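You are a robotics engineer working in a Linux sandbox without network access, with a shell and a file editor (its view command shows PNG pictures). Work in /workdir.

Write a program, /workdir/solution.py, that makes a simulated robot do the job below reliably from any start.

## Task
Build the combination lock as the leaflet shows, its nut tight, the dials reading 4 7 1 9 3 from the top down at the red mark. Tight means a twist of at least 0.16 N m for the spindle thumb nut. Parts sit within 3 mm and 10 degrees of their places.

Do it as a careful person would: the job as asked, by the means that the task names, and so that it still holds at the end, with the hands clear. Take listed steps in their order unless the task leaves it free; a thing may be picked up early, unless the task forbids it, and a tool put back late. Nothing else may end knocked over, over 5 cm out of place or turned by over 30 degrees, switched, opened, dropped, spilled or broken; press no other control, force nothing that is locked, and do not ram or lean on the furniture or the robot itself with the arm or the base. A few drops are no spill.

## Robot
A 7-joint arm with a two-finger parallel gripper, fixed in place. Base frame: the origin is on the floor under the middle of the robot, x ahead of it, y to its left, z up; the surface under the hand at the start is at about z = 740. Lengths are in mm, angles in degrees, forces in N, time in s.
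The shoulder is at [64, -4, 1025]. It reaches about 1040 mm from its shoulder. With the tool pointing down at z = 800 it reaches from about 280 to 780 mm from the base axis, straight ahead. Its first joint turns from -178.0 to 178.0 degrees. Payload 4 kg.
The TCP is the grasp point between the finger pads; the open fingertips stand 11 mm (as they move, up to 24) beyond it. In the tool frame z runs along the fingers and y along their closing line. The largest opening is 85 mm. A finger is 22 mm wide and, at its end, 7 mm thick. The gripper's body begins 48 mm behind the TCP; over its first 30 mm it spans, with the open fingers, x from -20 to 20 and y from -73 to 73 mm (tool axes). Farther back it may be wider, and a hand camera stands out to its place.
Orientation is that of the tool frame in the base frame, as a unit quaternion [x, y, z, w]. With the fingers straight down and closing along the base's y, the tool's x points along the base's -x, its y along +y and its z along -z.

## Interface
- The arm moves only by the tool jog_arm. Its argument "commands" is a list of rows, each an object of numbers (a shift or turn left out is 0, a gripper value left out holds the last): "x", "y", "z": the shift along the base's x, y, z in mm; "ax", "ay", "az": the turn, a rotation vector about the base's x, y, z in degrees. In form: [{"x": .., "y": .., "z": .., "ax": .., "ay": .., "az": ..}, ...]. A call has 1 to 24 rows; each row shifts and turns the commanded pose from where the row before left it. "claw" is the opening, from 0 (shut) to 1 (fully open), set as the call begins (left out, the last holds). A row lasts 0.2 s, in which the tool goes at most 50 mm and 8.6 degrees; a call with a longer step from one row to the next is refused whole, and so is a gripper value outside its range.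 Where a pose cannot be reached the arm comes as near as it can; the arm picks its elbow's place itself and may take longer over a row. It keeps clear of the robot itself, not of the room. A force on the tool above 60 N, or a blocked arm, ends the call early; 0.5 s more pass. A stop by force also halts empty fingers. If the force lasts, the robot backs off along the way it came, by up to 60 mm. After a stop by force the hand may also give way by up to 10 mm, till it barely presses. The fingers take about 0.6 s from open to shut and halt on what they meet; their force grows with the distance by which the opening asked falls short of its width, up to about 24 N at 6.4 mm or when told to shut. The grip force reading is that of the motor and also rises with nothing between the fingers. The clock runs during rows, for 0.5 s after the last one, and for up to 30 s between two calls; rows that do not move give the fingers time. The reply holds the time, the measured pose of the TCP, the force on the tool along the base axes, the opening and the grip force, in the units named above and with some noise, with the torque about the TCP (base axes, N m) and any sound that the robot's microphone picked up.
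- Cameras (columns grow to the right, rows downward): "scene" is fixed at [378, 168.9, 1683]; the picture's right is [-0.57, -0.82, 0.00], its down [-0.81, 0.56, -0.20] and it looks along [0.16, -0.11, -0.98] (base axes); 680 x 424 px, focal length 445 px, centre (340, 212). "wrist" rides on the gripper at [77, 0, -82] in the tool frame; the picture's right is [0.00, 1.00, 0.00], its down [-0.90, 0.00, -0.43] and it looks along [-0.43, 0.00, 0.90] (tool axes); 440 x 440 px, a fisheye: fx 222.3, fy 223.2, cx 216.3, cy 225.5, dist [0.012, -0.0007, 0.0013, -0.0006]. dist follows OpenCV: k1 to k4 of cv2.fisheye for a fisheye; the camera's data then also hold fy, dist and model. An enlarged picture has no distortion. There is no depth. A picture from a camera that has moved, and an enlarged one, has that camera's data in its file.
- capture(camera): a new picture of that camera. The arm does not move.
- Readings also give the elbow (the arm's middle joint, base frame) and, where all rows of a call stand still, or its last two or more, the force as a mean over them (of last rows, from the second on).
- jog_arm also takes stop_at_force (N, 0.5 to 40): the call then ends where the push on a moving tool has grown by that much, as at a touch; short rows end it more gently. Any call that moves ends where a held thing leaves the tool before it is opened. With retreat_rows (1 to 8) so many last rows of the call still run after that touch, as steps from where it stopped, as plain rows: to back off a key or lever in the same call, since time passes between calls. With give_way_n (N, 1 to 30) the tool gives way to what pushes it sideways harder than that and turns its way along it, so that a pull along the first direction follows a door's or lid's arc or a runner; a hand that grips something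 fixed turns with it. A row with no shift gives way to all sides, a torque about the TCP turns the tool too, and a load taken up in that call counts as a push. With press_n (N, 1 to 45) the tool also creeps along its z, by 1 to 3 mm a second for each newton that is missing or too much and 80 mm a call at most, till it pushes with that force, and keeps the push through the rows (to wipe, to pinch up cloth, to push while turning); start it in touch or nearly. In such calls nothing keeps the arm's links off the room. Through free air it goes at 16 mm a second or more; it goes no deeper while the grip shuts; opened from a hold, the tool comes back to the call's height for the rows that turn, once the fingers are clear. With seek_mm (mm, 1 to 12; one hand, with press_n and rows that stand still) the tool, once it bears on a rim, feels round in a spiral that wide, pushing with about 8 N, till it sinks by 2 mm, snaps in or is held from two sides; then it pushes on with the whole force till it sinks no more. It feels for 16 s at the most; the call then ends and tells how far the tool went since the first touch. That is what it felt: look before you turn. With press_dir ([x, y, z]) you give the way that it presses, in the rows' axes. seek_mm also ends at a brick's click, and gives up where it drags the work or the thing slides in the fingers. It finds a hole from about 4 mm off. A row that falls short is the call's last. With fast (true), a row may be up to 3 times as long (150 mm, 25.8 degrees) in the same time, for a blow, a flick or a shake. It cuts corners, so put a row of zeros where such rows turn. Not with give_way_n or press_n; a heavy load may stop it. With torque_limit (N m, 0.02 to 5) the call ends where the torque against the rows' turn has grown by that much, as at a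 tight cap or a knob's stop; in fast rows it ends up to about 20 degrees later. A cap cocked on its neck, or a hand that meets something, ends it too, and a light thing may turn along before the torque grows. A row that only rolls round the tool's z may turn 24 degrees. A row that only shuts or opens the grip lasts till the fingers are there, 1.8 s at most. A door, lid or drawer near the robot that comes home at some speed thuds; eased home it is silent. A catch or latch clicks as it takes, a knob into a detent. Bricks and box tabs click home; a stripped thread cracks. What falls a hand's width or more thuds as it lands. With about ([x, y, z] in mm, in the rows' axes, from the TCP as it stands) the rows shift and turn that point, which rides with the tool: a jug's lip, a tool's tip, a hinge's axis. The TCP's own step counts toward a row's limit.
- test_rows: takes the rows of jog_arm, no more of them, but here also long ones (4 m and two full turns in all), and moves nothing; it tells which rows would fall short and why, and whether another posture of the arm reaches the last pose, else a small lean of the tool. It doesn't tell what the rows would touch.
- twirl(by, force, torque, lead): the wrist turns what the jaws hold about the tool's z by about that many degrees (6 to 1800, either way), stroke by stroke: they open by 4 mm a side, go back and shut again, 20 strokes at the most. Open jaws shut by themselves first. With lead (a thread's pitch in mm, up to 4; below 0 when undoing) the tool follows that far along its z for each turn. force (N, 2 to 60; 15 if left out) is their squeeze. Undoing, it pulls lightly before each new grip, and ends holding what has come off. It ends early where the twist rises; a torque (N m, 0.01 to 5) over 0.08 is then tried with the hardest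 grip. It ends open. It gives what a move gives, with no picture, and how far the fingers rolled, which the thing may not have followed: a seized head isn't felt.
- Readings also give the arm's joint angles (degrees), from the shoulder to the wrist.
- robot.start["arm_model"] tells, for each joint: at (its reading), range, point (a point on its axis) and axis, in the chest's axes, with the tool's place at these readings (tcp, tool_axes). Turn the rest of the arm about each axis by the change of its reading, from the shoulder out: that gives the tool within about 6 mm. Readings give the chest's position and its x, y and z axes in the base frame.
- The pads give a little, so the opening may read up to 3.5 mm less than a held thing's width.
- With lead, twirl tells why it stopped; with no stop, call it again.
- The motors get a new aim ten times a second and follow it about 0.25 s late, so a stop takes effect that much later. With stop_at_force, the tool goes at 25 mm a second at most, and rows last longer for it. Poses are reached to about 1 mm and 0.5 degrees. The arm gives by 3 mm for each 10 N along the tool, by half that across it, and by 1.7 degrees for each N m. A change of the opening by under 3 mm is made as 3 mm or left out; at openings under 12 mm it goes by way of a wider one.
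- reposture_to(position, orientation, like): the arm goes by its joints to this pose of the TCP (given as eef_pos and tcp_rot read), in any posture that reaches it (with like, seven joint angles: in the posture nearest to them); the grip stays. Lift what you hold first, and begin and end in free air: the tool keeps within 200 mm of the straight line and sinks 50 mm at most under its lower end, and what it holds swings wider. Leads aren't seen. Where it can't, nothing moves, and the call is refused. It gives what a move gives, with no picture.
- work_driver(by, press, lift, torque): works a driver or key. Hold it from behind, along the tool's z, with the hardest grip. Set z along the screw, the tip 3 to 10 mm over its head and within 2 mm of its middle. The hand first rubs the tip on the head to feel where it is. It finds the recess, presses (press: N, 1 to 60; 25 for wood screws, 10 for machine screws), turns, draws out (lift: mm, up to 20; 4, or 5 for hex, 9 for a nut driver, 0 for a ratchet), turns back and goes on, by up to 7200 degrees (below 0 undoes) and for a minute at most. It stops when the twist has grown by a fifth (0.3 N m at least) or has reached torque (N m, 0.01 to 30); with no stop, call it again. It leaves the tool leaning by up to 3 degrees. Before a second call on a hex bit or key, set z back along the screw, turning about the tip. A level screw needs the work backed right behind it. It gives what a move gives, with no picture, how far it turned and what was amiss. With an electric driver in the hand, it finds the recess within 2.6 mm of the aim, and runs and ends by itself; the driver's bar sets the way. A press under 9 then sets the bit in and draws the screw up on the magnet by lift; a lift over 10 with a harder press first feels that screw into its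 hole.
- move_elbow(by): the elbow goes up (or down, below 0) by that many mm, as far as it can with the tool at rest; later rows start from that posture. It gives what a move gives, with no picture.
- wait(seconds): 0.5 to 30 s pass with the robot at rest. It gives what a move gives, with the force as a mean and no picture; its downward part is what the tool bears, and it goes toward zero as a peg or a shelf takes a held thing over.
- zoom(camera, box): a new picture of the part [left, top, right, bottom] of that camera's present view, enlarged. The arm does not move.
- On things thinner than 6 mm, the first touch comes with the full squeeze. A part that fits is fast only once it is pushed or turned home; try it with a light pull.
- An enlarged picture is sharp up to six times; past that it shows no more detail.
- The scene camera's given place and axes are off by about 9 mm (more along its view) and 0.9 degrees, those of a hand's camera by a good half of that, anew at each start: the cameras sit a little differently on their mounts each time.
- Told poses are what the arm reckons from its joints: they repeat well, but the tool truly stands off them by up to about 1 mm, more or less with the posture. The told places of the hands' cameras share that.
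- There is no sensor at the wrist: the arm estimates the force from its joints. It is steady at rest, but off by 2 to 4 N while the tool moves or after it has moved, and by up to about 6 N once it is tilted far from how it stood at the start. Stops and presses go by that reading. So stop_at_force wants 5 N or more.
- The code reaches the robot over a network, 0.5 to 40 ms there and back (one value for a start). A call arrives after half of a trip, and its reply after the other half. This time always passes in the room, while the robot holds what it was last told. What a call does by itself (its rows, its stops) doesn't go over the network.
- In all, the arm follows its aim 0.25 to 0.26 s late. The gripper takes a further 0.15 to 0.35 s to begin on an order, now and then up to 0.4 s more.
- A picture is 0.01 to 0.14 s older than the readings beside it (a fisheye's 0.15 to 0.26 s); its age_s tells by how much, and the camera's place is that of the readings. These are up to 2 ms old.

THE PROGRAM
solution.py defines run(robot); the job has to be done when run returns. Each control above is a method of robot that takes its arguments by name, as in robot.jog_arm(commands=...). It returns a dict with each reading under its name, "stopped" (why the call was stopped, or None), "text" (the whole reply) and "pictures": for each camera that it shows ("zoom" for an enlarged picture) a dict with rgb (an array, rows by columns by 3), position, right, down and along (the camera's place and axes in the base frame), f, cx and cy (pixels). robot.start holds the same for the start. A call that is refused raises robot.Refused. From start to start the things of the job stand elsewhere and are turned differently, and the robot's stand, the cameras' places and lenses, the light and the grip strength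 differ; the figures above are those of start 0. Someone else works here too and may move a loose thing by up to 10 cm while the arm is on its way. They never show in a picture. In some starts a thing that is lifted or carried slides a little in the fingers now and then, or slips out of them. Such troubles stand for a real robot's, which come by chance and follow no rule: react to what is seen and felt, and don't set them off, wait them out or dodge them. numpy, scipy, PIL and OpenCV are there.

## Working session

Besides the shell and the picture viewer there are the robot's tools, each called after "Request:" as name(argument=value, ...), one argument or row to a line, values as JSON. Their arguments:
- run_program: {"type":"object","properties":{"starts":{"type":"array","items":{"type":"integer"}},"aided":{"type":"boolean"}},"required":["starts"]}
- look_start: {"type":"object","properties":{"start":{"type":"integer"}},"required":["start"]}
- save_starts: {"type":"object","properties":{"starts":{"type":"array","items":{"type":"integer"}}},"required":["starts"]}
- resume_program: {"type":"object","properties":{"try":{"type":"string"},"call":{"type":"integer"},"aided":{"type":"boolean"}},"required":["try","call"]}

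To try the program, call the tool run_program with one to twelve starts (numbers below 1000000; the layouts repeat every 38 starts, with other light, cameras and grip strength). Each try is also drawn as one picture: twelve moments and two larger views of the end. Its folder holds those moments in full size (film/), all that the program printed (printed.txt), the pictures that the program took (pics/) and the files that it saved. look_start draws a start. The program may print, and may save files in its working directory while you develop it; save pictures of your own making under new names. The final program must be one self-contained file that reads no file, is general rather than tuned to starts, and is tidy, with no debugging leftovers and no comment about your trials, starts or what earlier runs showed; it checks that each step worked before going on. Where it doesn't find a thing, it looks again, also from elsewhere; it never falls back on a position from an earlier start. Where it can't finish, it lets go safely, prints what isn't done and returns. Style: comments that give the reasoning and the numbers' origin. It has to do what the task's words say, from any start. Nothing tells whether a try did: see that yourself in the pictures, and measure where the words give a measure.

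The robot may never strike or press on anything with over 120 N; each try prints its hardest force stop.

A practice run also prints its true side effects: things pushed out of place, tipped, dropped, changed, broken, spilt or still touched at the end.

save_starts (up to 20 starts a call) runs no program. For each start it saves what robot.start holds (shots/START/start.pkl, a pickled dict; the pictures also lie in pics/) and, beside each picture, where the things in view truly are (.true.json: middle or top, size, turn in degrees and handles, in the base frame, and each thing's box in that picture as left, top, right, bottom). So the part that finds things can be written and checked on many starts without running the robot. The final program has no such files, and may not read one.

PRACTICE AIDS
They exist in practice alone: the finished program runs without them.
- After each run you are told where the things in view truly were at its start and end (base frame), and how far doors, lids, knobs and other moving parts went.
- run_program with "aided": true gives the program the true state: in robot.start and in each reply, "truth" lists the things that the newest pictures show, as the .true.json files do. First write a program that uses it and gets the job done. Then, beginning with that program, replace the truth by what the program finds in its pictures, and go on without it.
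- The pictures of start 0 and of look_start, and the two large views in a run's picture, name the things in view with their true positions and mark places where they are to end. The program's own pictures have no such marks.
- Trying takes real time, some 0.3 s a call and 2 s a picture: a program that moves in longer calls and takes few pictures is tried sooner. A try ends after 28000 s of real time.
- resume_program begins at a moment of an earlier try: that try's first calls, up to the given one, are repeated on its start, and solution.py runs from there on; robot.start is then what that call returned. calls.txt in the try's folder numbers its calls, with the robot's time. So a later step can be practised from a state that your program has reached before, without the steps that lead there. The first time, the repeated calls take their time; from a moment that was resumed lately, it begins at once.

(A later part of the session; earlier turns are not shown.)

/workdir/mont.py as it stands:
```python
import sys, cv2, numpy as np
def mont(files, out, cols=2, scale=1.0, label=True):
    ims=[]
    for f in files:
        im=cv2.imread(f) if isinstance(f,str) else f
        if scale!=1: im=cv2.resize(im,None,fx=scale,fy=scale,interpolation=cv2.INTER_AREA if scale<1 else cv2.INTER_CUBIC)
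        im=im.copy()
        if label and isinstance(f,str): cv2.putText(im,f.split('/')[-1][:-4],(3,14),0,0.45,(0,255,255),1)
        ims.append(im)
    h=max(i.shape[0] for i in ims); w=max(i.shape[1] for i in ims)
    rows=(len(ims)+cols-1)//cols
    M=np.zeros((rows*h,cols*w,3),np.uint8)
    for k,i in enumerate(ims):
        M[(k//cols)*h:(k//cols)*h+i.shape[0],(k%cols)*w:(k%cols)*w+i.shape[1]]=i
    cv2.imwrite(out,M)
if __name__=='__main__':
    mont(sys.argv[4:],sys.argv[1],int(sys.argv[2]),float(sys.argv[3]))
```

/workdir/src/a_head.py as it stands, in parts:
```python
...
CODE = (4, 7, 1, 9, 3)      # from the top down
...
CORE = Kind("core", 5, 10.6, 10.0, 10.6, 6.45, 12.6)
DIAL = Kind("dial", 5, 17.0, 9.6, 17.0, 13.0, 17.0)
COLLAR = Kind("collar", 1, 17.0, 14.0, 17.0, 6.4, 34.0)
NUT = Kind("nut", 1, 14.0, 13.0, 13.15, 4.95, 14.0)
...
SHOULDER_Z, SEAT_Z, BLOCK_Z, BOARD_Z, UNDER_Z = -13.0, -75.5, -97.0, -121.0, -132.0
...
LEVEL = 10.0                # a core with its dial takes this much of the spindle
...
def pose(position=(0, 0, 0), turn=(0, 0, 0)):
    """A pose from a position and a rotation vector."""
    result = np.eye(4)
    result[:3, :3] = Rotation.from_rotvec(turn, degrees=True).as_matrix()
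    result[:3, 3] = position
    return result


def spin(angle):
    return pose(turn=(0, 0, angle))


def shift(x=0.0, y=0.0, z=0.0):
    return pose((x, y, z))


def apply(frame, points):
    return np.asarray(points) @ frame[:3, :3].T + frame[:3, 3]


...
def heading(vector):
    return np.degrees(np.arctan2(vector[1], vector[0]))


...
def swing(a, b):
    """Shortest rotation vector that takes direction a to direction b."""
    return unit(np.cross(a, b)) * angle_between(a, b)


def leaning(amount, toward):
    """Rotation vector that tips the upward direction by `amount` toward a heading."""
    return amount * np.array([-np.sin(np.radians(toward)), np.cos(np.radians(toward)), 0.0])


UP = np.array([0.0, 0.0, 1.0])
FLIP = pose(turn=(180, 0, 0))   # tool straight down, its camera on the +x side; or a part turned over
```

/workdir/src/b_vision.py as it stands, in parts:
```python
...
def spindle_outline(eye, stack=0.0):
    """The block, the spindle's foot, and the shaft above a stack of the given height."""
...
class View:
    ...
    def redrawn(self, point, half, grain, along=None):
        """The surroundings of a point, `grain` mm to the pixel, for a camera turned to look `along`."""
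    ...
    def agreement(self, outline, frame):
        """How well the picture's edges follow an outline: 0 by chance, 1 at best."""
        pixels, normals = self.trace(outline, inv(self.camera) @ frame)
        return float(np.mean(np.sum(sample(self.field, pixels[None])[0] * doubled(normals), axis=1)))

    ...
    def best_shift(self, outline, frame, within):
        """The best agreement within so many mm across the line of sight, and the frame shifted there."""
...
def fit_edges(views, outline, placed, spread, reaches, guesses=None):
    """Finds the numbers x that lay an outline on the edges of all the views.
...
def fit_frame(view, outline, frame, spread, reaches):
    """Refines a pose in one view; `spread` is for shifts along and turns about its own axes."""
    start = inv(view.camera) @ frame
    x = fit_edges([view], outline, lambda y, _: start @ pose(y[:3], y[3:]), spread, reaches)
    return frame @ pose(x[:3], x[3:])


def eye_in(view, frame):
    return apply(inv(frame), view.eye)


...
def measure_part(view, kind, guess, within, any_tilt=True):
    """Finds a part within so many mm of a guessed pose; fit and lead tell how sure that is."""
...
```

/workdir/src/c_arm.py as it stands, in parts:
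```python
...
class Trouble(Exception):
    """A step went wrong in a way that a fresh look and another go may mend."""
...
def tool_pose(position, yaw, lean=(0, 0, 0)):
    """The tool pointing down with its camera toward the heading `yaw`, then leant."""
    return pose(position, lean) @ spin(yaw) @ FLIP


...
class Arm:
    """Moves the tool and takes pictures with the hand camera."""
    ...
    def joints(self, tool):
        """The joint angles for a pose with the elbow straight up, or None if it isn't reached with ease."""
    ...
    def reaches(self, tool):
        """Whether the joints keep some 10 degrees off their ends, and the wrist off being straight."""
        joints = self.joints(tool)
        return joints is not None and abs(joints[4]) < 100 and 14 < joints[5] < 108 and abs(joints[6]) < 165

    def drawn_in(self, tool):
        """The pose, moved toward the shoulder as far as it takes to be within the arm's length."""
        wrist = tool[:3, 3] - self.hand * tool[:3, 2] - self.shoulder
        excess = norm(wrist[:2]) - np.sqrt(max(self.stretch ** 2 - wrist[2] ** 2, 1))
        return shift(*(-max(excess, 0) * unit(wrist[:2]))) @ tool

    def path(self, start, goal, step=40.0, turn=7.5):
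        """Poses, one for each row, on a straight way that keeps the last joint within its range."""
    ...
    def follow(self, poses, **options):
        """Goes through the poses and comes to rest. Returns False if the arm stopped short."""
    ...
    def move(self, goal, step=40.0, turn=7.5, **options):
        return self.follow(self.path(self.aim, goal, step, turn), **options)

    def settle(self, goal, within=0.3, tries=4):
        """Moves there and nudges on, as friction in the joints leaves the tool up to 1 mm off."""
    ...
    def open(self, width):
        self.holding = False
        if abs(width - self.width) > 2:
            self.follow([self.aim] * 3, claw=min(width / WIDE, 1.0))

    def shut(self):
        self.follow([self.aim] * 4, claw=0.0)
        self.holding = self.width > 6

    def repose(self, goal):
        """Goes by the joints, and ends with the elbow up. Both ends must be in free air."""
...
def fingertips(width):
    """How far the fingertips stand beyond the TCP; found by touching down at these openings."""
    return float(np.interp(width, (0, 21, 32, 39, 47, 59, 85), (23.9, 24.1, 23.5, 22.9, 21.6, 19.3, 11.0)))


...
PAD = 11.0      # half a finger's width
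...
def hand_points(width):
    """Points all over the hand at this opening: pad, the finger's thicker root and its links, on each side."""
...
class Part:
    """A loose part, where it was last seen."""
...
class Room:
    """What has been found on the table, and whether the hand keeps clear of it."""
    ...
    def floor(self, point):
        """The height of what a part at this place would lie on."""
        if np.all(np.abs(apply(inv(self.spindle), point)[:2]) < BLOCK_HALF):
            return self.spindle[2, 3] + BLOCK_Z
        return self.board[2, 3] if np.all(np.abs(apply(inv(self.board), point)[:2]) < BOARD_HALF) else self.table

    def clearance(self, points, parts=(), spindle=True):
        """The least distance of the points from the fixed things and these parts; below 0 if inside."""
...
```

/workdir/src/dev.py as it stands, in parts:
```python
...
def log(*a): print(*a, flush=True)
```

```bash
cd /workdir && cat src/c_arm.py && cat src/dev.py
```

```text
# ---------------------------------------------------------------------------------- the arm

class Trouble(Exception):
    """A step went wrong in a way that a fresh look and another go may mend."""


class Slipped(Trouble):
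    """The part has left the fingers."""


class GiveUp(Exception):
    """The job can't be finished."""


WIDE = 85.0     # the largest opening


def tool_pose(position, yaw, lean=(0, 0, 0)):
    """The tool pointing down with its camera toward the heading `yaw`, then leant."""
    return pose(position, lean) @ spin(yaw) @ FLIP


def lean_and_yaw(tool):
    lean = swing(UP, -tool[:3, 2])
    return lean, heading((pose(turn=-lean) @ tool)[:3, 0])


class Arm:
    """Moves the tool and takes pictures with the hand camera."""

    def __init__(self, robot):
        self.robot, self.holding = robot, False
        self.note(robot.start, lost_aim=True)
        model = robot.start["arm_model"]
        points = np.array(model["point"])
        chest = np.array(robot.start["chest axes"]).T
        self.shoulder = robot.start["chest position"] + chest @ (points[0, 0], points[0, 1], points[1, 2])
        self.upper, self.fore = norm(points[3] - points[1]), norm(points[5] - points[3])
        self.hand = norm(model["tcp"] - points[5])
        # 12 mm short of straight the elbow is still bent by 20 degrees, and forces read well.
        self.stretch = self.upper + self.fore - 12
        self.lens = robot.start["pictures"]["wrist"]
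        self.mount = inv(self.tool) @ camera_of(self.lens)

    def note(self, reading, lost_aim=False):
        """Takes in a reply. Rows count from the commanded pose, so that is tracked beside the measured one."""
        self.reading, self.width = reading, reading["grip_width"]
        self.tool = pose(reading["eef_pos"], Rotation.from_quat(reading["tcp_rot"]).as_rotvec(degrees=True))
        if lost_aim:
            self.aim = self.tool
        if self.holding and self.width < 6:     # every part is at least 9 mm thick
            self.holding = False
            raise Slipped("the part slipped out of the fingers")
        return reading

    def joints(self, tool):
        """The joint angles for a pose with the elbow straight up, or None if it isn't reached with ease."""
        wrist = tool[:3, 3] - self.hand * tool[:3, 2] - self.shoulder
        far = norm(wrist)
        if not 270 < far < self.stretch + 0.1:      # nearer, the elbow is at its limit of 145 degrees
            return None
        elbow = 180 - np.degrees(np.arccos((self.upper ** 2 + self.fore ** 2 - far ** 2) / (2 * self.upper * self.fore)))
        upper = angle_between(UP, wrist) - np.degrees(np.arcsin(self.fore * np.sin(np.radians(elbow)) / far))
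        rest = inv(spin(heading(wrist)) @ pose(turn=(0, upper + elbow, 0))) @ tool
        roll, bend, twist = heading(rest[:2, 2]), angle_between(UP, rest[:3, 2]), heading(rest[2, :2] * (-1, 1))
        return np.array([heading(wrist), upper, 0.0, elbow, -roll, bend, wrap(180 - twist)])

    def reaches(self, tool):
        """Whether the joints keep some 10 degrees off their ends, and the wrist off being straight."""
        joints = self.joints(tool)
        return joints is not None and abs(joints[4]) < 100 and 14 < joints[5] < 108 and abs(joints[6]) < 165

    def drawn_in(self, tool):
        """The pose, moved toward the shoulder as far as it takes to be within the arm's length."""
        wrist = tool[:3, 3] - self.hand * tool[:3, 2] - self.shoulder
        excess = norm(wrist[:2]) - np.sqrt(max(self.stretch ** 2 - wrist[2] ** 2, 1))
        return shift(*(-max(excess, 0) * unit(wrist[:2]))) @ tool

    def path(self, start, goal, step=40.0, turn=7.5):
        """Poses, one for each row, on a straight way that keeps the last joint within its range."""
        (lean0, yaw0), (lean1, yaw1) = lean_and_yaw(start), lean_and_yaw(goal)
        yaw = wrap(yaw1 - yaw0)
        if abs(yaw) > 8 or norm(goal[:3, 3] - start[:3, 3]) > 60:
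            first, last = self.joints(self.drawn_in(start)), self.joints(self.drawn_in(goal))
            if first is not None and last is not None:
                by_joints = last[0] + last[6] - first[0] - first[6]
                yaw = by_joints + wrap(yaw - by_joints)
        way = goal[:3, 3] - start[:3, 3]
        count = int(np.ceil(max(1, norm(way) / step, (abs(yaw) + norm(lean1 - lean0)) / turn)))
        return [tool_pose(start[:3, 3] + t * way, yaw0 + t * yaw, lean0 + t * (lean1 - lean0))
                for t in np.arange(1, count + 1) / count]

    def follow(self, poses, **options):
        """Goes through the poses and comes to rest. Returns False if the arm stopped short."""
        # Two rows of standing still let the arm catch up before the next picture, which is 0.2 s old.
        poses = list(poses) + [poses[-1]] * 2
        while poses:
            batch, poses = poses[:24], poses[24:]
            rows = [dict(zip(("x", "y", "z", "ax", "ay", "az"), np.r_[b[:3, 3] - a[:3, 3], turn_between(a, b)].tolist()))
                    for a, b in zip([self.aim] + batch, batch)]
            reading = self.robot.jog_arm(commands=rows, **options)
            self.aim = batch[-1]
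            self.note(reading, lost_aim=bool(reading["stopped"]))
            if norm(self.tool[:3, 3] - self.aim[:3, 3]) > 6 or norm(turn_between(self.tool, self.aim)) > 3:
                self.aim = self.tool
                return False
            if reading["stopped"]:
                return False
        return True

    def move(self, goal, step=40.0, turn=7.5, **options):
        return self.follow(self.path(self.aim, goal, step, turn), **options)

    def settle(self, goal, within=0.3, tries=4):
        """Moves there and nudges on, as friction in the joints leaves the tool up to 1 mm off."""
        self.move(goal)
        for _ in range(tries):
            miss = goal[:3, 3] - self.tool[:3, 3]
            if norm(miss[:2]) < within and abs(miss[2]) < 2 * within:
                break
            self.move(shift(*(0.7 * miss)) @ self.aim)

    def open(self, width):
        self.holding = False
        if abs(width - self.width) > 2:
            self.follow([self.aim] * 3, claw=min(width / WIDE, 1.0))

    def shut(self):
        self.follow([self.aim] * 4, claw=0.0)
        self.holding = self.width > 6

    def repose(self, goal):
        """Goes by the joints, and ends with the elbow up. Both ends must be in free air."""
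        try:
            self.note(self.robot.reposture_to(
                position=goal[:3, 3].tolist(), orientation=Rotation.from_matrix(goal[:3, :3]).as_quat().tolist(),
                like=self.joints(goal).tolist()), lost_aim=True)
        except self.robot.Refused:
            return False
        return True

    def look(self, point, half):
        """An enlarged picture of what lies within `half` mm of a point."""
        camera = self.tool @ self.mount
        local = apply(inv(camera), point)
        off_axis = np.radians(angle_between(UP, local))
        # A fisheye's radius grows with the angle; its small distortion doesn't matter for aiming.
        middle = np.array([self.lens["cx"], self.lens["cy"]]) + self.lens["f"] * off_axis * unit(local[:2])
        size = self.lens["f"] * np.arctan(half / norm(local))
        middle = np.clip(middle, size, np.array(self.lens["rgb"].shape[1::-1]) - size)
        picture = self.robot.zoom(camera="wrist", box=np.r_[middle - size, middle + size].tolist())["pictures"]["zoom"]
        return View(picture["rgb"], camera, picture["f"], (picture["cx"], picture["cy"]))


def camera_of(picture):
    axes = Rotation.from_matrix(np.c_[picture["right"], picture["down"], picture["along"]])
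    return pose(picture["position"], axes.as_rotvec(degrees=True))


# ---------------------------------------------------------------------------------- keeping clear

def fingertips(width):
    """How far the fingertips stand beyond the TCP; found by touching down at these openings."""
    return float(np.interp(width, (0, 21, 32, 39, 47, 59, 85), (23.9, 24.1, 23.5, 22.9, 21.6, 19.3, 11.0)))


PALM = 48.0     # the gripper's body begins this far behind the TCP
PAD = 11.0      # half a finger's width


def box_points(x, y, z, gap):
    """Points all over a box's faces, at most `gap` apart."""
    axes = [np.linspace(low, high, int(np.ceil(abs(high - low) / gap)) + 1) for low, high in (x, y, z)]
    grid = np.stack(np.meshgrid(*axes, indexing="ij"), axis=-1)
    skin = np.ones(grid.shape[:3], bool)
    skin[1:-1, 1:-1, 1:-1] = False
    return grid[skin]


# The hand behind the fingers in tool axes, from side views of it, with some 4 mm to spare:
# body, cable box, camera, camera housing, and the round coupling and wrist.
HAND = np.vstack([box_points((-22, 22), (-75, 75), (-PALM, -90), 12), box_points((-64, -35), (-24, 24), (-81, -134), 12),
                  box_points((40, 108), (-19, 19), (-72, -122), 12), box_points((40, 85), (-52, 52), (-110, -172), 18)]
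                 + [arc(42 if z > -130 else 52, z, 20)[:, :3] for z in (-76, -100, -130, -160, -200, -250, -310, -360)])


def hand_points(width):
    """Points all over the hand at this opening: pad, the finger's thicker root and its links, on each side."""
    tip, gap = fingertips(width), width / 2
    finger = np.vstack([box_points((-PAD, PAD), (gap, gap + 7.5), (tip, tip - 8), 5.5),
                        box_points((-PAD, PAD), (gap, gap + 14), (tip - 10, tip - 36), 9),
                        box_points((-20, 20), (gap + 4, 74), (tip - 38, -PALM), 12)])
    return np.vstack([finger, finger * (1, -1, 1), HAND])


def box_distance(points, low, high):
    outside = np.maximum(np.array(low) - points, points - high)
    return norm(outside.clip(0, None), axis=1) + outside.max(axis=1).clip(None, 0)


def post_distance(points, middle, radius, top):
    return np.maximum(norm(points[:, :2] - middle[:2], axis=1) - radius, points[:, 2] - top)


class Part:
    """A loose part, where it was last seen."""

    def __init__(self, kind, frame, fit):
        self.kind, self.frame, self.fit, self.failures = kind, frame, fit, 0

    @property
    def middle(self):
        return self.frame[:3, 3]


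class Room:
    """What has been found on the table, and whether the hand keeps clear of it."""

    def __init__(self, spindle):
        self.spindle = spindle
        self.stack = 0.0                # how high the spindle is filled
        self.parts = []
        # The board's frame: on its top, x along its short side, away from the robot.
        self.board = spindle @ shift(z=BOARD_Z) @ spin(0 if spindle[:2, 0] @ spindle[:2, 3] > 0 else 180)
        self.leaflet = BOARD_HALF[0]    # x of the leaflet's foot; till it is seen, as near as it could be

    @property
    def table(self):
        return self.spindle[2, 3] + UNDER_Z

    @property
    def cruise(self):
        """A TCP height at which the fingertips and a held part pass 20 mm over the spindle."""
        return self.spindle[2, 3] + 55

    def floor(self, point):
        """The height of what a part at this place would lie on."""
        if np.all(np.abs(apply(inv(self.spindle), point)[:2]) < BLOCK_HALF):
            return self.spindle[2, 3] + BLOCK_Z
        return self.board[2, 3] if np.all(np.abs(apply(inv(self.board), point)[:2]) < BOARD_HALF) else self.table

    def clearance(self, points, parts=(), spindle=True):
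        """The least distance of the points from the fixed things and these parts; below 0 if inside."""
        on_board, on_spindle = apply(inv(self.board), points), apply(inv(self.spindle), points)
        above_table = points[:, 2] - self.table
        # The leaflet leans back by about 33 degrees; 27 is taken, to be safe.
        gaps = [above_table, (self.leaflet - on_board[:, 0]) * 0.89 + above_table * 0.45,
                box_distance(on_board, (-BOARD_HALF[0], -BOARD_HALF[1], -50), (*BOARD_HALF, 0)),
                box_distance(on_spindle, (-BLOCK_HALF[0] - 1, -BLOCK_HALF[1] - 1, UNDER_Z), (*np.add(BLOCK_HALF, 1), BLOCK_Z)),
                box_distance(on_spindle, (-12, 0, UNDER_Z), (12, BLOCK_HALF[1] + 19, BLOCK_Z))]     # the block's knob
        if spindle:     # kept off more widely, as the hand's points are up to 12 mm apart
            loop = np.array([SHACKLE_X, 0])
            gaps += [post_distance(on_spindle, np.zeros(2), 14, 4),
                     post_distance(on_spindle, np.zeros(2), FOOT_R + 5, SEAT_Z + self.stack + 3),
                     post_distance(on_spindle, loop, SHACKLE_R + 5, SEAT_Z + (self.stack if self.stack > 5 * LEVEL else 0))]
        for part in parts:
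            upright = abs(part.frame[2, 2])
            top = part.middle[2] + upright * part.kind.height / 2 + np.sqrt(max(0, 1 - upright ** 2)) * part.kind.radius
            gaps.append(post_distance(points, part.middle, part.kind.span + 1, top + 1))
        return min(gap.min() for gap in gaps)


# ================= development only
import pickle, time
np.set_printoptions(suppress=True, precision=2, linewidth=170)
LOG = []
def log(*a): print(*a, flush=True)
```

View /workdir/start0/pics/000_scene.png

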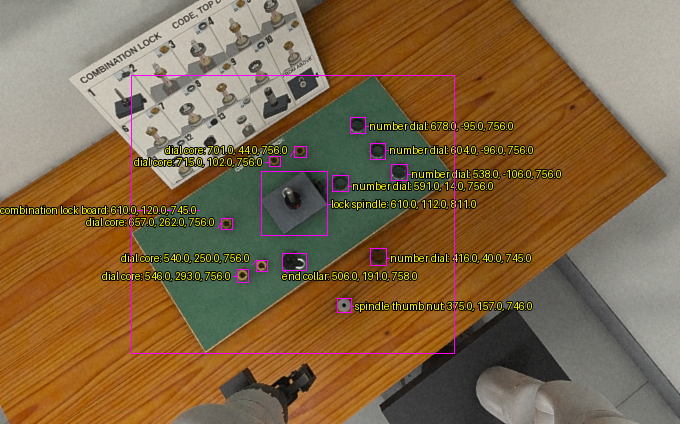

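```bash
cd /workdir && cat e4.py && cat t2.py | head -80 && ls shots/0 shots/0/pics && python3 -c "
import json
d=json.load(open('shots/0/pics/000_scene.true.json'))
print(json.dumps(d)[:3500])"
```

```text
def run(robot):
    arm=Arm(robot); data=[]
    def st(t): log(t,arm.reading['clock'],arm.reading['joint angles'],arm.joints(arm.tool),arm.reading['stopped'])
    st('start')
    S=[t for t in robot.start['truth'] if t['name']=='lock spindle'][0]['centre']; S=np.array([S[0],S[1]+8,872.])
    log(arm.repose(tool_pose(S+[-150,0,150],150))); st('repose')
    def keep(tag,P,half):
        v=arm.look(P,half); data.append(dict(tag=tag,rgb=v.rgb,tool=arm.tool,mount=arm.mount,f=v.focal,c=v.centre)); return v
    keep('wide',S+[0,0,-100],150)
    for yaw,lean,tow in ((160,0,0),(160,22,180),(90,20,90),(90,20,270),(0,0,0),(0,22,180),(-90,0,0),(-90,20,90),(-90,20,270)):
        T=tool_pose(S+[0,0,-40],yaw,leaning(lean,tow))@shift(z=-85)
        ok=arm.reaches(T); log(ok,arm.move(T) if ok else 0); st('cal'); keep('sp',S+[0,0,-45],52)
    arm.move(tool_pose(S+[-100,0,100],0))
    log(robot.move_elbow(by=200)['text'].replace('\n','; ')); 
    arm.note(robot.wait(seconds=.5),True)
    for P in [t['centre'] for t in robot.start['truth'] if t['name']=='number dial'][:1]:
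        P=np.array(P); arm.move(tool_pose([P[0],P[1],950],-150))
        for yaw in range(-144,145,36):
            T=tool_pose(P,yaw,leaning(22,yaw))@shift(z=-40)
            ok=arm.reaches(T); log(ok,arm.move(T) if ok else 0); st('dial'); keep('dial',P,21)
    pickle.dump(data,open('data.pkl','wb'))
import pickle,time
exec(open('src/a_head.py').read()+open('src/b_vision.py').read())
from mont import mont
np.set_printoptions(suppress=True,precision=2,linewidth=170)
DD=pickle.load(open('d6.pkl','rb'))
M0=DD[0]['mount']
def mk(d,M): return View(d['rgb'],d['tool']@M,d['f'],d['c'])
D=[d for d in DD if d['tag']=='sp']
for sel in (range(9),[0,1,2,3,4],[0,1,2,3,4,6]):
    ds=[D[i] for i in sel]; views=[mk(d,M0) for d in ds]
    S0=pose((612,217,870),(0,0,181))
    gs=[inv(v.camera)@v.redrawn(S0[:3,3]-[0,0,60],70,.5).best_shift(spindle_outline(eye_in(v,S0)),S0,12)[1] for v in views]
    f=lambda x,i: inv(ds[i]['tool']@M0@pose(x[:3],x[3:6]))@S0@pose(x[6:9],(0,0,x[9]))
    x=fit_edges(views,spindle_outline,f,(5,5,5,.6,.6,.6,10,10,5,3),(2,2,1.5,1,.7,.5,.4,.4),gs)
    M=M0@pose(x[:3],x[3:6]); S=S0@pose(x[6:9],(0,0,x[9]))
    print(x[:6],S[:3,3],heading(S[:3,0]),np.array([mk(d,M).agreement(spindle_outline(eye_in(mk(d,M),S)),S) for d in ds]),apply(inv(M),[0,0,20]))
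    if len(ds)==9: MM=M
M=MM
acc=np.zeros((36*2,360*2)); cnt=np.zeros(720); ims=[]
for d in DD:
    if d['tag']!='dial': continue
    v=mk(d,M); g=pose((516,68,756),(0,0,26-251.5))
    o=lambda e:round_outline(DIAL,e)
    _,F=v.redrawn(g[:3,3],26,.4).best_shift(o(eye_in(v,g)),g,4)
    F=fit_frame(v,o,F,(3,3,3,6,6,1e-3),(1.2,.8,.5,.3,.3))
    print(F[:3,3],swing(UP,F[:3,2]),round(v.agreement(o(eye_in(v,F)),F),2))
    h=heading(eye_in(v,F)); k=int(round(h/36))
    a,z=np.meshgrid(np.radians(36*k+np.arange(-24,24,.25)+.125),np.arange(5,-5,-.0625)-.03)
    ims.append((k%10,v.colours(apply(F,np.dstack([17*np.cos(a),17*np.sin(a),z])))))
    for dk in (-1,1):
        ims.append(((k+dk)%10+10,v.colours(apply(F,np.dstack([17*np.cos(a+np.radians(36*dk)),17*np.sin(a+np.radians(36*dk)),z])))))
sel={}
for k,im in sorted(ims,key=lambda t:t[0]): sel.setdefault(k%10,im)
pickle.dump(sel,open('digits.pkl','wb'))
mont([sel[k].astype(np.uint8) for k in sorted(sel)]+[cv2.resize(DD[0]['rgb'][:,:,::-1],(192,192))],'/tmp/a.png',6)
print(DD[0]['f'],DD[0]['c'])
shots/0:
pics
start.pkl

shots/0/pics:
000_scene.json
000_scene.png
000_scene.true.json
000_wrist.json
000_wrist.png
000_wrist.true.json
{"time_s": 0.0, "things": [{"name": "dial core", "centre": [540.0, 250.0, 756.0], "size": [25.0, 21.0, 10.0], "yaw": -70.0, "tilt": 0, "foot_top_z": [751.0, 761.0], "box": [256, 260, 267, 271]}, {"name": "number dial", "centre": [416.0, 40.0, 745.0], "size": [34.0, 32.0, 10.0], "yaw": -109.0, "tilt": 0, "foot_top_z": [740.0, 750.0], "box": [370, 248, 386, 265]}, {"name": "dial core", "centre": [546.0, 293.0, 756.0], "size": [25.0, 21.0, 10.0], "yaw": -26.0, "tilt": 0, "foot_top_z": [751.0, 761.0], "box": [237, 269, 248, 282]}, {"name": "number dial", "centre": [538.0, -106.0, 756.0], "size": [34.0, 32.0,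 10.0], "yaw": -70.0, "tilt": 0, "foot_top_z": [751.0, 761.0], "box": [391, 164, 407, 180]}, {"name": "dial core", "centre": [701.0, 44.0, 756.0], "size": [25.0, 21.0, 10.0], "yaw": -136.0, "tilt": 0, "foot_top_z": [751.0, 761.0], "box": [294, 146, 306, 157]}, {"name": "number dial", "centre": [591.0, 14.0, 756.0], "size": [34.0, 32.0, 10.0], "yaw": 74.0, "tilt": 0, "foot_top_z": [751.0, 761.0], "box": [332, 175, 348, 191]}, {"name": "dial core", "centre": [657.0, 262.0, 756.0], "size": [25.0, 21.0, 10.0], "yaw": -67.0, "tilt": 0, "foot_top_z": [751.0, 761.0], "box": [221, 218, 232, 229]}, {"name": "number dial", "centre": [604.0, -96.0, 756.0], "size": [34.0, 32.0, 10.0], "yaw": -65.0, "tilt": 0, "foot_top_z": [751.0, 761.0], "box": [370, 143, 385, 159]}, {"name": "dial core", "centre": [715.0, 102.0, 756.0], "size": [25.0, 21.0, 10.0], "yaw": 114.0, "tilt": 0, "foot_top_z": [751.0, 761.0], "box": [269, 156, 280, 166]}, {"name": "number dial", "centre": [678.0, -95.0, 756.0], "size": [34.0, 32.0, 10.0], "yaw": 152.0, "tilt": 0, "foot_top_z": [751.0, 761.0], "box": [350, 117, 365, 133]}, {"name": "end collar", "centre": [506.0, 191.0, 758.0], "size": [34.0, 51.0, 14.0], "yaw": 135.0, "tilt": 0, "foot_top_z": [751.0, 765.0], "box": [282, 253, 306, 270]}, {"name": "spindle thumb nut", "centre": [375.0, 157.0, 746.0], "size": [28.0, 28.0, 13.0], "yaw": -4.0, "tilt": 0, "foot_top_z": [740.0, 753.0], "box": [337, 298, 351, 312]}, {"name": "lock spindle", "centre": [610.0, 112.0, 811.0], "size": [126.0, 90.0, 121.0], "yaw": -90.0, "tilt": 0, "foot_top_z": [751.0, 872.0], "box": [261, 171, 327, 235]}, {"name": "combination lock board", "centre": [610.0, 120.0, 745.0], "size": [640.0, 300.0, 11.0], "yaw": -90.0, "tilt": 0, "foot_top_z": [740.0, 751.0], "box": [131, 75, 454, 353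]}]}
```

```bash
cd /workdir && cat > off.py <<'E'
import pickle,json,time,glob,os
exec(open('src/a_head.py').read()+open('src/b_vision.py').read()+open('src/c_arm.py').read())
from mont import mont
np.set_printoptions(suppress=True,precision=2,linewidth=170)
class FR:
    def __init__(s,n): s.start=pickle.load(open(f'shots/{n}/start.pkl','rb'))
def truth(n):
    th={}
    for c in ('scene','wrist'):
        for t in json.load(open(f'shots/{n}/pics/000_{c}.true.json'))['things']: th[(t['name'],tuple(t['centre']))]=t
    return list(th.values())
E
cat > t4.py <<'E'
exec(open('off.py').read())
for n in range(20):
    a=Arm(FR(n)); T=truth(n)
    S=[t for t in T if t['name']=='lock spindle']
    B=[t for t in T if 'board' in t['name']][0]
    d=norm(np.array(B['centre'][:2])-a.shoulder[:2])
    ps=[t for t in T if t['name'] in('dial core','number dial','end collar','spindle thumb nut')]
    ds=sorted(round(norm(np.array(t['centre'][:2])-a.shoulder[:2])) for t in ps)
    print(n,a.shoulder,round(a.upper),round(a.fore),round(a.hand),B['centre'],B['yaw'],S[0]['yaw'] if S else None,round(d),ds[:2],ds[-4:],len(ps))
for z in (775,800,850,900,940,1000):
    print(z,np.sqrt(a.stretch**2-(z+a.hand-a.shoulder[2])**2))
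print(FR(0).start['arm_model']['range'], FR(0).start.keys())
E
python3 t4.py
```

```text
0 [  60.1     0.02 1024.9 ] 421 314 310 [610.0, 120.0, 745.0] -90.0 -90.0 563 [352, 358] [625, 642, 652, 663] 12Traceback (most recent call last):
  File "/workdir/t4.py", line 5, in <module>
    B=[t for t in T if 'board' in t['name']][0]
      ~~~~~~~~~~~~~~~~~~~~~~~~~~~~~~~~~~~~~~^^^
IndexError: list index out of range
```

```bash
cd /workdir && cat > t4.py <<'E'
exec(open('off.py').read())
for n in range(20):
    a=Arm(FR(n)); T=truth(n)
    S=[t for t in T if t['name']=='lock spindle']
    B=[t for t in T if 'board' in t['name']]
    c=np.array(S[0]['centre'][:2])+[0,8] if S else np.array(B[0]['centre'][:2]) if B else np.zeros(2)
    d=norm(c-a.shoulder[:2])
    ps=[t for t in T if t['name'] in('dial core','number dial','end collar','spindle thumb nut')]
    ds=sorted(round(norm(np.array(t['centre'][:2])-a.shoulder[:2])) for t in ps)
    print(n,a.shoulder,round(a.upper),round(a.fore),round(a.hand),c,S[0]['yaw'] if S else None,len(B),round(d),ds[:2],ds[-4:],len(ps))
for z in (775,800,850,900,940,1000):
    print(z,np.sqrt(a.stretch**2-(z+a.hand-a.shoulder[2])**2))
print(FR(0).start['arm_model']['range'], FR(0).start.keys())
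E
python3 t4.py
```

```text
0 [  60.1     0.02 1024.9 ] 421 314 310 [610. 120.] -90.0 1 563 [352, 358] [625, 642, 652, 663] 12
1 [  60.2    -0.08 1024.8 ] 421 314 310 [0. 0.] None 0 60 [387, 477] [707, 717, 761, 823] 12
2 [  60.      0.12 1024.9 ] 421 314 310 [660. 170.] -90.0 1 624 [404, 411] [683, 693, 740, 811] 12
3 [  59.9     0.12 1024.7 ] 421 314 310 [610. 220.] -90.0 1 592 [388, 455] [647, 694, 744, 771] 12
4 [  60.     0.  1024.8] 421 314 310 [660. 220.] -90.0 1 639 [443, 462] [676, 704, 709, 719] 12
5 [  60.    -0.2 1025. ] 421 314 310 [0. 0.] None 0 60 [463, 467] [649, 684, 691, 717] 12
6 [  59.9     0.02 1024.8 ] 421 315 310 [610. 120.] -90.0 1 563 [415, 424] [612, 651, 722, 744] 12
7 [  60.1   -0.1 1024.8] 421 314 310 [710. 220.] -90.0 0 686 [439, 504] [714, 715, 830, 843] 12
8 [  60.      0.02 1024.9 ] 421 314 310 [610. 120.] -90.0 1 563 [411, 415] [655, 682, 684, 697] 12
9 [  60.1     0.02 1024.8 ] 421 314 310 [610. 220.] -90.0 1 592 [324, 375] [623, 693, 702, 719] 12
10 [  60.      0.02 1024.8 ] 421 314 310 [610. 270.] -90.0 1 613 [394, 460] [675, 735, 742, 797] 12
11 [  60.1    -0.08 1024.8 ] 421 314 310 [660. 220.] -90.0 1 639 [456, 482] [701, 710, 735, 763] 12
12 [  59.9     0.02 1024.6 ] 421 314 310 [610. 120.] -90.0 0 563 [320, 384] [585, 617, 655, 665] 12
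13 [  59.8    -0.08 1024.4 ] 421 314 310 [610. 220.] -90.0 1 593 [435, 455] [638, 647, 693, 707] 12
14 [  60.     0.1 1024.6] 421 314 310 [610. 120.] -90.0 1 563 [409, 448] [577, 648, 674, 684] 12
15 [  60.      0.12 1024.8 ] 421 314 310 [0. 0.] None 0 60 [460, 518] [708, 721, 749, 835] 12
16 [  60.1     0.02 1024.7 ] 421 314 310 [610. 320.] -90.0 0 636 [417, 429] [688, 706, 708, 756] 12
17 [  60.      0.02 1024.7 ] 421 314 310 [610. 220.] -90.0 1 592 [290, 354] [626, 700, 714, 756] 12
18 [  60.1    -0.18 1024.6 ] 421 314 310 [610. 220.] -90.0 1 592 [430, 436] [648, 677, 742, 773] 12
19 [  60.      0.02 1024.8 ] 421 314 310 [610. 120.] -90.0 1 563 [405, 423] [639, 650, 676, 744] 12
775 720.7376822130067
800 718.2288806354096
850 710.5508861530088
900 699.2227103340243
940 687.4127349082827
1000 664.8098016086436
[[-175.0, 175.0], [-126.0, 126.0], [-175.0, 175.0], [2.0, 145.0], [-175.0, 175.0], [-117.0, 117.0], [-175.0, 175.0]] dict_keys(['stopped', 'text', 'clock', 'eef_pos', 'tcp_rot', 'contact_force', 'torque', 'grip_width', 'grip_force', 'joint angles', 'elbow', 'chest position', 'chest axes', 'pictures', 'arm_model'])
```

```bash
cd /workdir && cat > src/d_job.py <<'E'


# ---------------------------------------------------------------------------------- the job

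def held(kind, side, pitch):
    """A part's frame in the tool's, with the camera toward the part's heading `side`, pitched between the pads."""
    sine, cosine = np.sin(np.radians(pitch)), np.cos(np.radians(pitch))
    ahead = np.clip(pitch / 2, -7, 7)
    depth = (kind.height / 2 - 2.2 - (PAD - abs(ahead)) * abs(sine)) / cosine
    return pose((ahead, 0, fingertips(2 * kind.radius) - depth), (0, pitch, 0)) @ FLIP @ spin(-side)


SIDES = {CORE: (60, 75, 90, 105, 120, -60, -75, -90, -105, -120), DIAL: range(0, 360, 36),
         COLLAR: (-15, 0, 15, 165, 180, 195), NUT: range(0, 360, 30)}


class Job:
    def __init__(self, robot):
        self.robot, self.arm, self.room = robot, Arm(robot), None

    def calibrate(self, guess):
        arm, tools, views = self.arm, [], []
        for yaw, lean, toward in ((160, 0, 0), (160, 22, 180), (90, 20, 90), (90, 20, 270), (0, 0, 0), (-90, 0, 0)):
            tool = arm.drawn_in(tool_pose(guess[:3, 3] - 40 * UP, yaw, leaning(lean, toward)) @ shift(z=-90))
            if arm.reaches(tool) and arm.move(tool):
                tools.append(arm.tool)
                views.append(arm.look(guess[:3, 3] - 45 * UP, 52))
        matches = [inv(v.camera) @ v.redrawn(guess[:3, 3] - 60 * UP, 70, 0.5).best_shift(
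            spindle_outline(eye_in(v, guess)), guess, 12)[1] for v in views]

        def placed(x, i):
            return inv(tools[i] @ arm.mount @ pose(x[:3], x[3:6])) @ guess @ pose(x[6:9], (0, 0, x[9]))

        x = fit_edges(views, spindle_outline, placed, (5, 5, 5, .6, .6, .6, 10, 10, 5, 3),
                      (2, 2, 1.5, 1, .7, .5, .4, .4), matches)
        arm.mount = arm.mount @ pose(x[:3], x[3:6])
        self.room = Room(guess @ pose(x[6:9], (0, 0, x[9])))

    def travel(self, goal):
        arm, room = self.arm, self.room
        points = hand_points(arm.width)
        for height in (0, room.cruise, room.cruise + 50):
            stops = [arm.aim] + [arm.drawn_in(shift(z=max(0, height - end[2, 3])) @ end) for end in (arm.aim, goal)] + [goal]
            way = [arm.drawn_in(p) for a, b in zip(stops, stops[1:]) if not np.allclose(a, b) for p in arm.path(a, b)]
            if all(room.clearance(apply(p, points), room.parts) > 8 for p in way):
                break
        if way and not arm.follow(way):
            raise Trouble("the arm stopped on its way")

    def plan(self, part, target):
        arm, room, kind = self.arm, self.room, part.kind
        points = hand_points(2 * kind.radius + 14)
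        others = [p for p in room.parts if p is not part]
        options = []
        for side, pitch in product(SIDES[kind], (0, 10, -10, 20, -20)):
            hold = held(kind, side, pitch)
            grasp, home = part.frame @ inv(hold), target @ inv(hold)
            hover = shift(z=room.spindle[2, 3] + 42 - target[2, 3]) @ home
            poses = (grasp, shift(z=40) @ grasp, hover, home)
            if all(arm.reaches(p) for p in poses):
                gap = room.clearance(apply(grasp, points), others)
                if gap > 1:
                    twists = [arm.joints(p)[6] for p in (grasp, hover)]
                    cost = abs(pitch) + abs(twists[0] - twists[1]) / 30 + abs(twists[1]) / 60 + abs(abs(side) - 90) / 10 * (kind is CORE)
                    options.append((cost, side, pitch, hold))
        options.sort(key=lambda o: o[0])
        return options[0]
E
cat > e5.py <<'E'
NAMES={'dial core':CORE,'number dial':DIAL,'end collar':COLLAR,'spindle thumb nut':NUT}
def true_frame(t):
    k=NAMES[t['name']]
    F=pose(t['centre'],(0,0,t['yaw']-(251.5 if k is DIAL else 90)))
    return F@shift(x=8.5) if k is COLLAR else F
DATA=[]
def rel(A,B): 
    R=inv(A)@B; return np.r_[R[:3,3],swing(UP,R[:3,2])[:2],heading(R[:3,0])]
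def run(robot):
    try: go(robot)
    finally: pickle.dump(DATA,open('data.pkl','wb'))
def go(robot):
    job=Job(robot); arm=job.arm
    TR=robot.start['truth']
    S=[t for t in TR if t['name']=='lock spindle'][0]['centre']; S=np.array([S[0],S[1]+8,872.])
    arm.repose(tool_pose(S+[-150,0,150],150))
    job.calibrate(pose(S,(0,0,180))); room=job.room; room.leaflet=175
    log('spindle',room.spindle[:3,3],heading(room.spindle[:3,0]))
    room.parts=[Part(NAMES[t['name']],true_frame(t),1) for t in TR if t['name'] in NAMES]
    def look(tag,P,half,**k):
        v=arm.look(P,half); DATA.append(dict(tag=tag,rgb=v.rgb,tool=arm.tool,mount=arm.mount,f=v.focal,c=v.centre,**k)); return v
    def st(t): r=arm.reading; log('  ',t,r['clock'],'F',r['contact_force'],'w',r['grip_width'],r['stopped'],'miss',arm.tool[:3,3]-arm.aim[:3,3],r['joint angles'])
    steps=[]
    for i,d in enumerate(CODE[::-1]): steps+=[(CORE,i*LEVEL,0),(DIAL,i*LEVEL,-36*d)]
    steps+=[(COLLAR,5*LEVEL,0),(NUT,5*LEVEL+14,0)]
    for kind,base,yaw in steps[:11]:
        target=room.spindle@pose((0,0,SEAT_Z+base+kind.height/2),(0,0,yaw))
        part=min((p for p in room.parts if p.kind is kind),key=lambda p:norm(p.middle-target[:3,3]))
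        cost,side,pitch,hold=job.plan(part,target)
        log(kind.name,base,part.middle,side,pitch)
        arm.open(2*kind.radius+14)
        job.travel(shift(z=40)@part.frame@inv(hold))
        s=measure_part(look('pre',part.middle,kind.span+8,kind=kind.name),kind,part.frame,6,False)
        log('  pre',rel(part.frame,s.frame),round(s.fit,2),round(s.lead,2))
        F=pose((*s.frame[:2,3],room.floor(part.middle)+kind.height/2),(0,0,heading(s.frame[:3,0])))
        arm.move(shift(z=8)@F@inv(hold)); arm.settle(F@inv(hold),.5); st('down'); arm.shut(); st('shut')
        room.parts.remove(part)
        arm.move(shift(z=40)@arm.aim)
        high=pose((0,0,37+kind.height/2),(0,0,yaw))
        job.travel(room.spindle@high@inv(hold)); st('hover')
        s=measure_part(look('hand',(arm.tool@hold)[:3,3],kind.span+6,kind=kind.name,hold=hold),kind,arm.tool@hold,4,False)
        H=inv(arm.tool)@s.frame
        log('  hand',rel(hold,H),round(s.fit,2),round(s.lead,2))
        v=look('spin',room.spindle[:3,3]-45*UP,52,stack=room.stack)
        SP=fit_frame(v,lambda e:spindle_outline(e,room.stack),room.spindle,(1,1,.7,1e-3,1e-3,.3),(1,.7,.5,.4))
        log('  spin',rel(room.spindle,SP),round(v.agreement(spindle_outline(eye_in(v,SP),room.stack),SP),2))
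        def at(z): return SP@pose((0,0,z+kind.height/2),(0,0,yaw))@inv(H)
        arm.move(at(4)); arm.settle(at(2)); st('tip')
        z=SEAT_Z+base
        def down(zz,f=10):
            ok=arm.move(at(zz),step=2.5,stop_at_force=f); st('down%.0f'%zz); log('     bottom',rel(SP,arm.tool@H)-[0,0,kind.height/2+z,0,0,0]); return ok
        if kind is DIAL:
            down(z+12); arm.settle(at(z+11.5),.2); log('     bottom',rel(SP,arm.tool@H)-[0,0,kind.height/2+z,0,0,0])
            look('over',(arm.tool@H)[:3,3],24,kind=kind.name,hold=H)
        down(z-.5+(3 if base==0 else 0))
        look('home',(arm.tool@H)[:3,3],kind.span+8,kind=kind.name,hold=H)
        arm.open(2*kind.radius+12); st('open')
        room.stack=base+kind.height
        arm.move(shift(z=25)@arm.aim)
        s=measure_part(look('after',target[:3,3],kind.span+10,kind=kind.name,target=target),kind,target,3,False)
        log('  after',rel(target,s.frame),round(s.fit,2),round(s.lead,2))
        arm.move(shift(z=room.cruise-arm.aim[2,3])@arm.aim)
E
cat > mk.sh <<'E'
cat src/a_head.py src/b_vision.py src/c_arm.py src/d_job.py src/dev.py $1 > solution.py
E
sh mk.sh e5.py; python3 -c "import solution"
```

```text
(no output)
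```

Request:
run_program(
  starts=[0],
  aided=true,
)

```text
start 0: the program ran to its end; ended at 406 s after 306 calls; force stops 0; side effects: none; picture: runs/007_start0/film.png
truly, at the start (base frame, mm): dial core middle [540.0, 250.0, 756.0], turned -70.0 degrees; number dial middle [416.0, 40.0, 745.0], turned -109.0 degrees; dial core middle [546.0, 293.0, 756.0], turned -26.0 degrees; number dial middle [538.0, -106.0, 756.0], turned -70.0 degrees; dial core middle [701.0, 44.0, 756.0], turned -136.0 degrees; number dial middle [591.0, 14.0, 756.0], turned 74.0 degrees; dial core middle [657.0, 262.0, 756.0], turned -67.0 degrees; number dial middle [604.0, -96.0, 756.0], turned -65.0 degrees; dial core middle [715.0, 102.0, 756.0], turned 114.0 degrees; number dial middle [678.0, -95.0, 756.0], turned 152.0 degrees; end collar middle [506.0, 191.0, 758.0], turned 135.0 degrees; spindle thumb nut middle [375.0, 157.0, 746.0], turned -4.0 degrees; lock spindle middle [610.0, 112.0, 811.0], turned -90.0 degrees; combination lock board middle [610.0, 120.0, 745.0], turned -90.0 degrees
truly, at the end (base frame, mm): number dial middle [609.0, 120.0, 812.0], turned 107.0 degrees; number dial middle [611.0, 120.0, 841.0], turned -71.0 degrees; number dial middle [610.0, 120.0, 802.0], turned -36.0 degrees; number dial middle [610.0, 120.0, 822.0], turned 36.0 degrees; number dial middle [611.0, 120.0, 832.0], turned -179.0 degrees; end collar middle [619.0, 120.0, 853.0], turned -91.0 degrees; spindle thumb nut middle [375.0, 157.0, 746.0], turned -4.0 degrees; lock spindle middle [610.0, 112.0, 811.0], turned -90.0 degrees; combination lock board middle [610.0, 120.0, 745.0], turned -90.0 degrees; combination lock leaflet middle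 [890.0, 111.0, 873.0], turned -90.0 degrees
] w 32.8 None miss [ 0.62 -0.37  0.31] [24.0, 44.3, 23.6, 78.2, -20.4, 60.9, 94.0]
  after [-0.25 -0.48  1.1   0.63 -0.23 -1.71] 0.63 0.45
dial 40.0 [ 538. -106.  756.] 324 0
  pre [-0.73 -0.18 -0.55  0.26  0.89 -0.04] 0.88 0.04
   down 348.9 F [2.3, 0.5, 0.7] w 48.0 None miss [ 2.35 -2.44 -1.81] [12.0, 49.1, 40.4, 98.4, -41.1, 48.2, 49.9]
   shut 351.0 F [2.3, 0.5, 0.3] w 32.3 None miss [ 2.35 -2.44 -1.81] [12.0, 49.1, 40.4, 98.4, -41.1, 48.2, 49.9]
   hover 354.5 F [2.7, -0.6, 0.4] w 32.3 None miss [ 2.26 -1.94 -1.47] [35.4, 45.2, 47.9, 71.7, -32.9, 76.6, 11.3]
  hand [-0.01  0.06  0.62  0.92  1.09 -0.28] 0.81 0.04
  spin [ 0.37  0.35 -0.63  0.   -0.   -0.06] 0.71
   tip 361.1 F [0.0, -1.1, 1.4] w 32.3 None miss [ 2.64 -1.61 -1.71] [37.2, 46.5, 48.0, 77.3, -34.9, 69.7, 13.6]
   down-24 364.2 F [0.6, 0.2, 1.7] w 32.3 None miss [ 2.18 -1.48 -0.72] [36.5, 48.3, 46.6, 78.8, -36.0, 66.5, 14.7]
     bottom [  -2.24    1.53   11.29    0.14    0.18 -143.54]
     bottom [  -0.14    0.43   11.69    0.14    0.18 -143.54]
   down-36 371.2 F [1.4, 0.4, 1.9] w 32.3 stopped in row 4: the force on the tool changed by as much as was asked; the commanded pose now lies on the row's line, as far along as the tool got miss [0. 0. 0.] [36.4, 48.1, 46.3, 79.2, -36.0, 66.1, 14.8]
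     bottom [  -0.84   -0.35   10.19   -0.09    0.18 -143.43]
   open 373.1 F [2.0, 0.3, 1.0] w 45.5 None miss [-0.5 -1.  -1. ] [36.5, 48.1, 46.3, 79.5, -36.1, 65.9, 14.5]
  after [ 0.86 -0.39  1.06  0.35  0.71  2.24] 0.78 0.03
collar 50.0 [512.01 197.01 758.  ] 195 0
  pre [-0.62 -0.45 -0.36 -0.01 -0.14  0.13] 0.84 0.87
   down 384.6 F [2.2, -0.7, -0.5] w 48.8 None miss [ 0.48 -0.23 -1.48] [60.0, 62.0, 67.1, 97.8, -62.7, 66.3, -93.9]
   shut 386.7 F [2.4, -0.6, -0.8] w 33.2 None miss [ 0.48 -0.13 -1.48] [60.0, 62.0, 67.1, 97.8, -62.7, 66.3, -93.9]
   hover 392.3 F [1.3, 1.0, -1.2] w 33.2 None miss [ 0.76 -0.44 -1.37] [34.3, 44.4, 44.7, 71.5, -30.4, 75.8, 23.7]
  hand [-0.15 -0.12  0.7  -0.14 -0.42  0.33] 0.75 0.68
  spin [ 0.7   0.35 -0.3   0.    0.   -0.16] 0.45
   tip 399.0 F [0.9, 1.3, 0.1] w 33.2 None miss [ 1.46 -0.33 -1.58] [34.6, 45.9, 43.4, 75.4, -31.2, 70.3, 24.7]
   down-26 402.3 F [1.3, -0.2, 5.6] w 33.2 None miss [1.34 0.08 0.63] [34.1, 47.7, 42.1, 77.3, -32.2, 66.8, 25.5]
     bottom [-1.33 -0.04  0.13  0.15 -0.03 -0.03]
   open 404.2 F [1.7, -0.1, 3.3] w 46.4 None miss [ 1.24  0.08 -1.27] [34.1, 47.8, 42.0, 77.5, -32.4, 66.5, 25.3]
  after [-0.94  0.31  0.35 -0.06 -0.39  4.67] 0.73 0.36
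```

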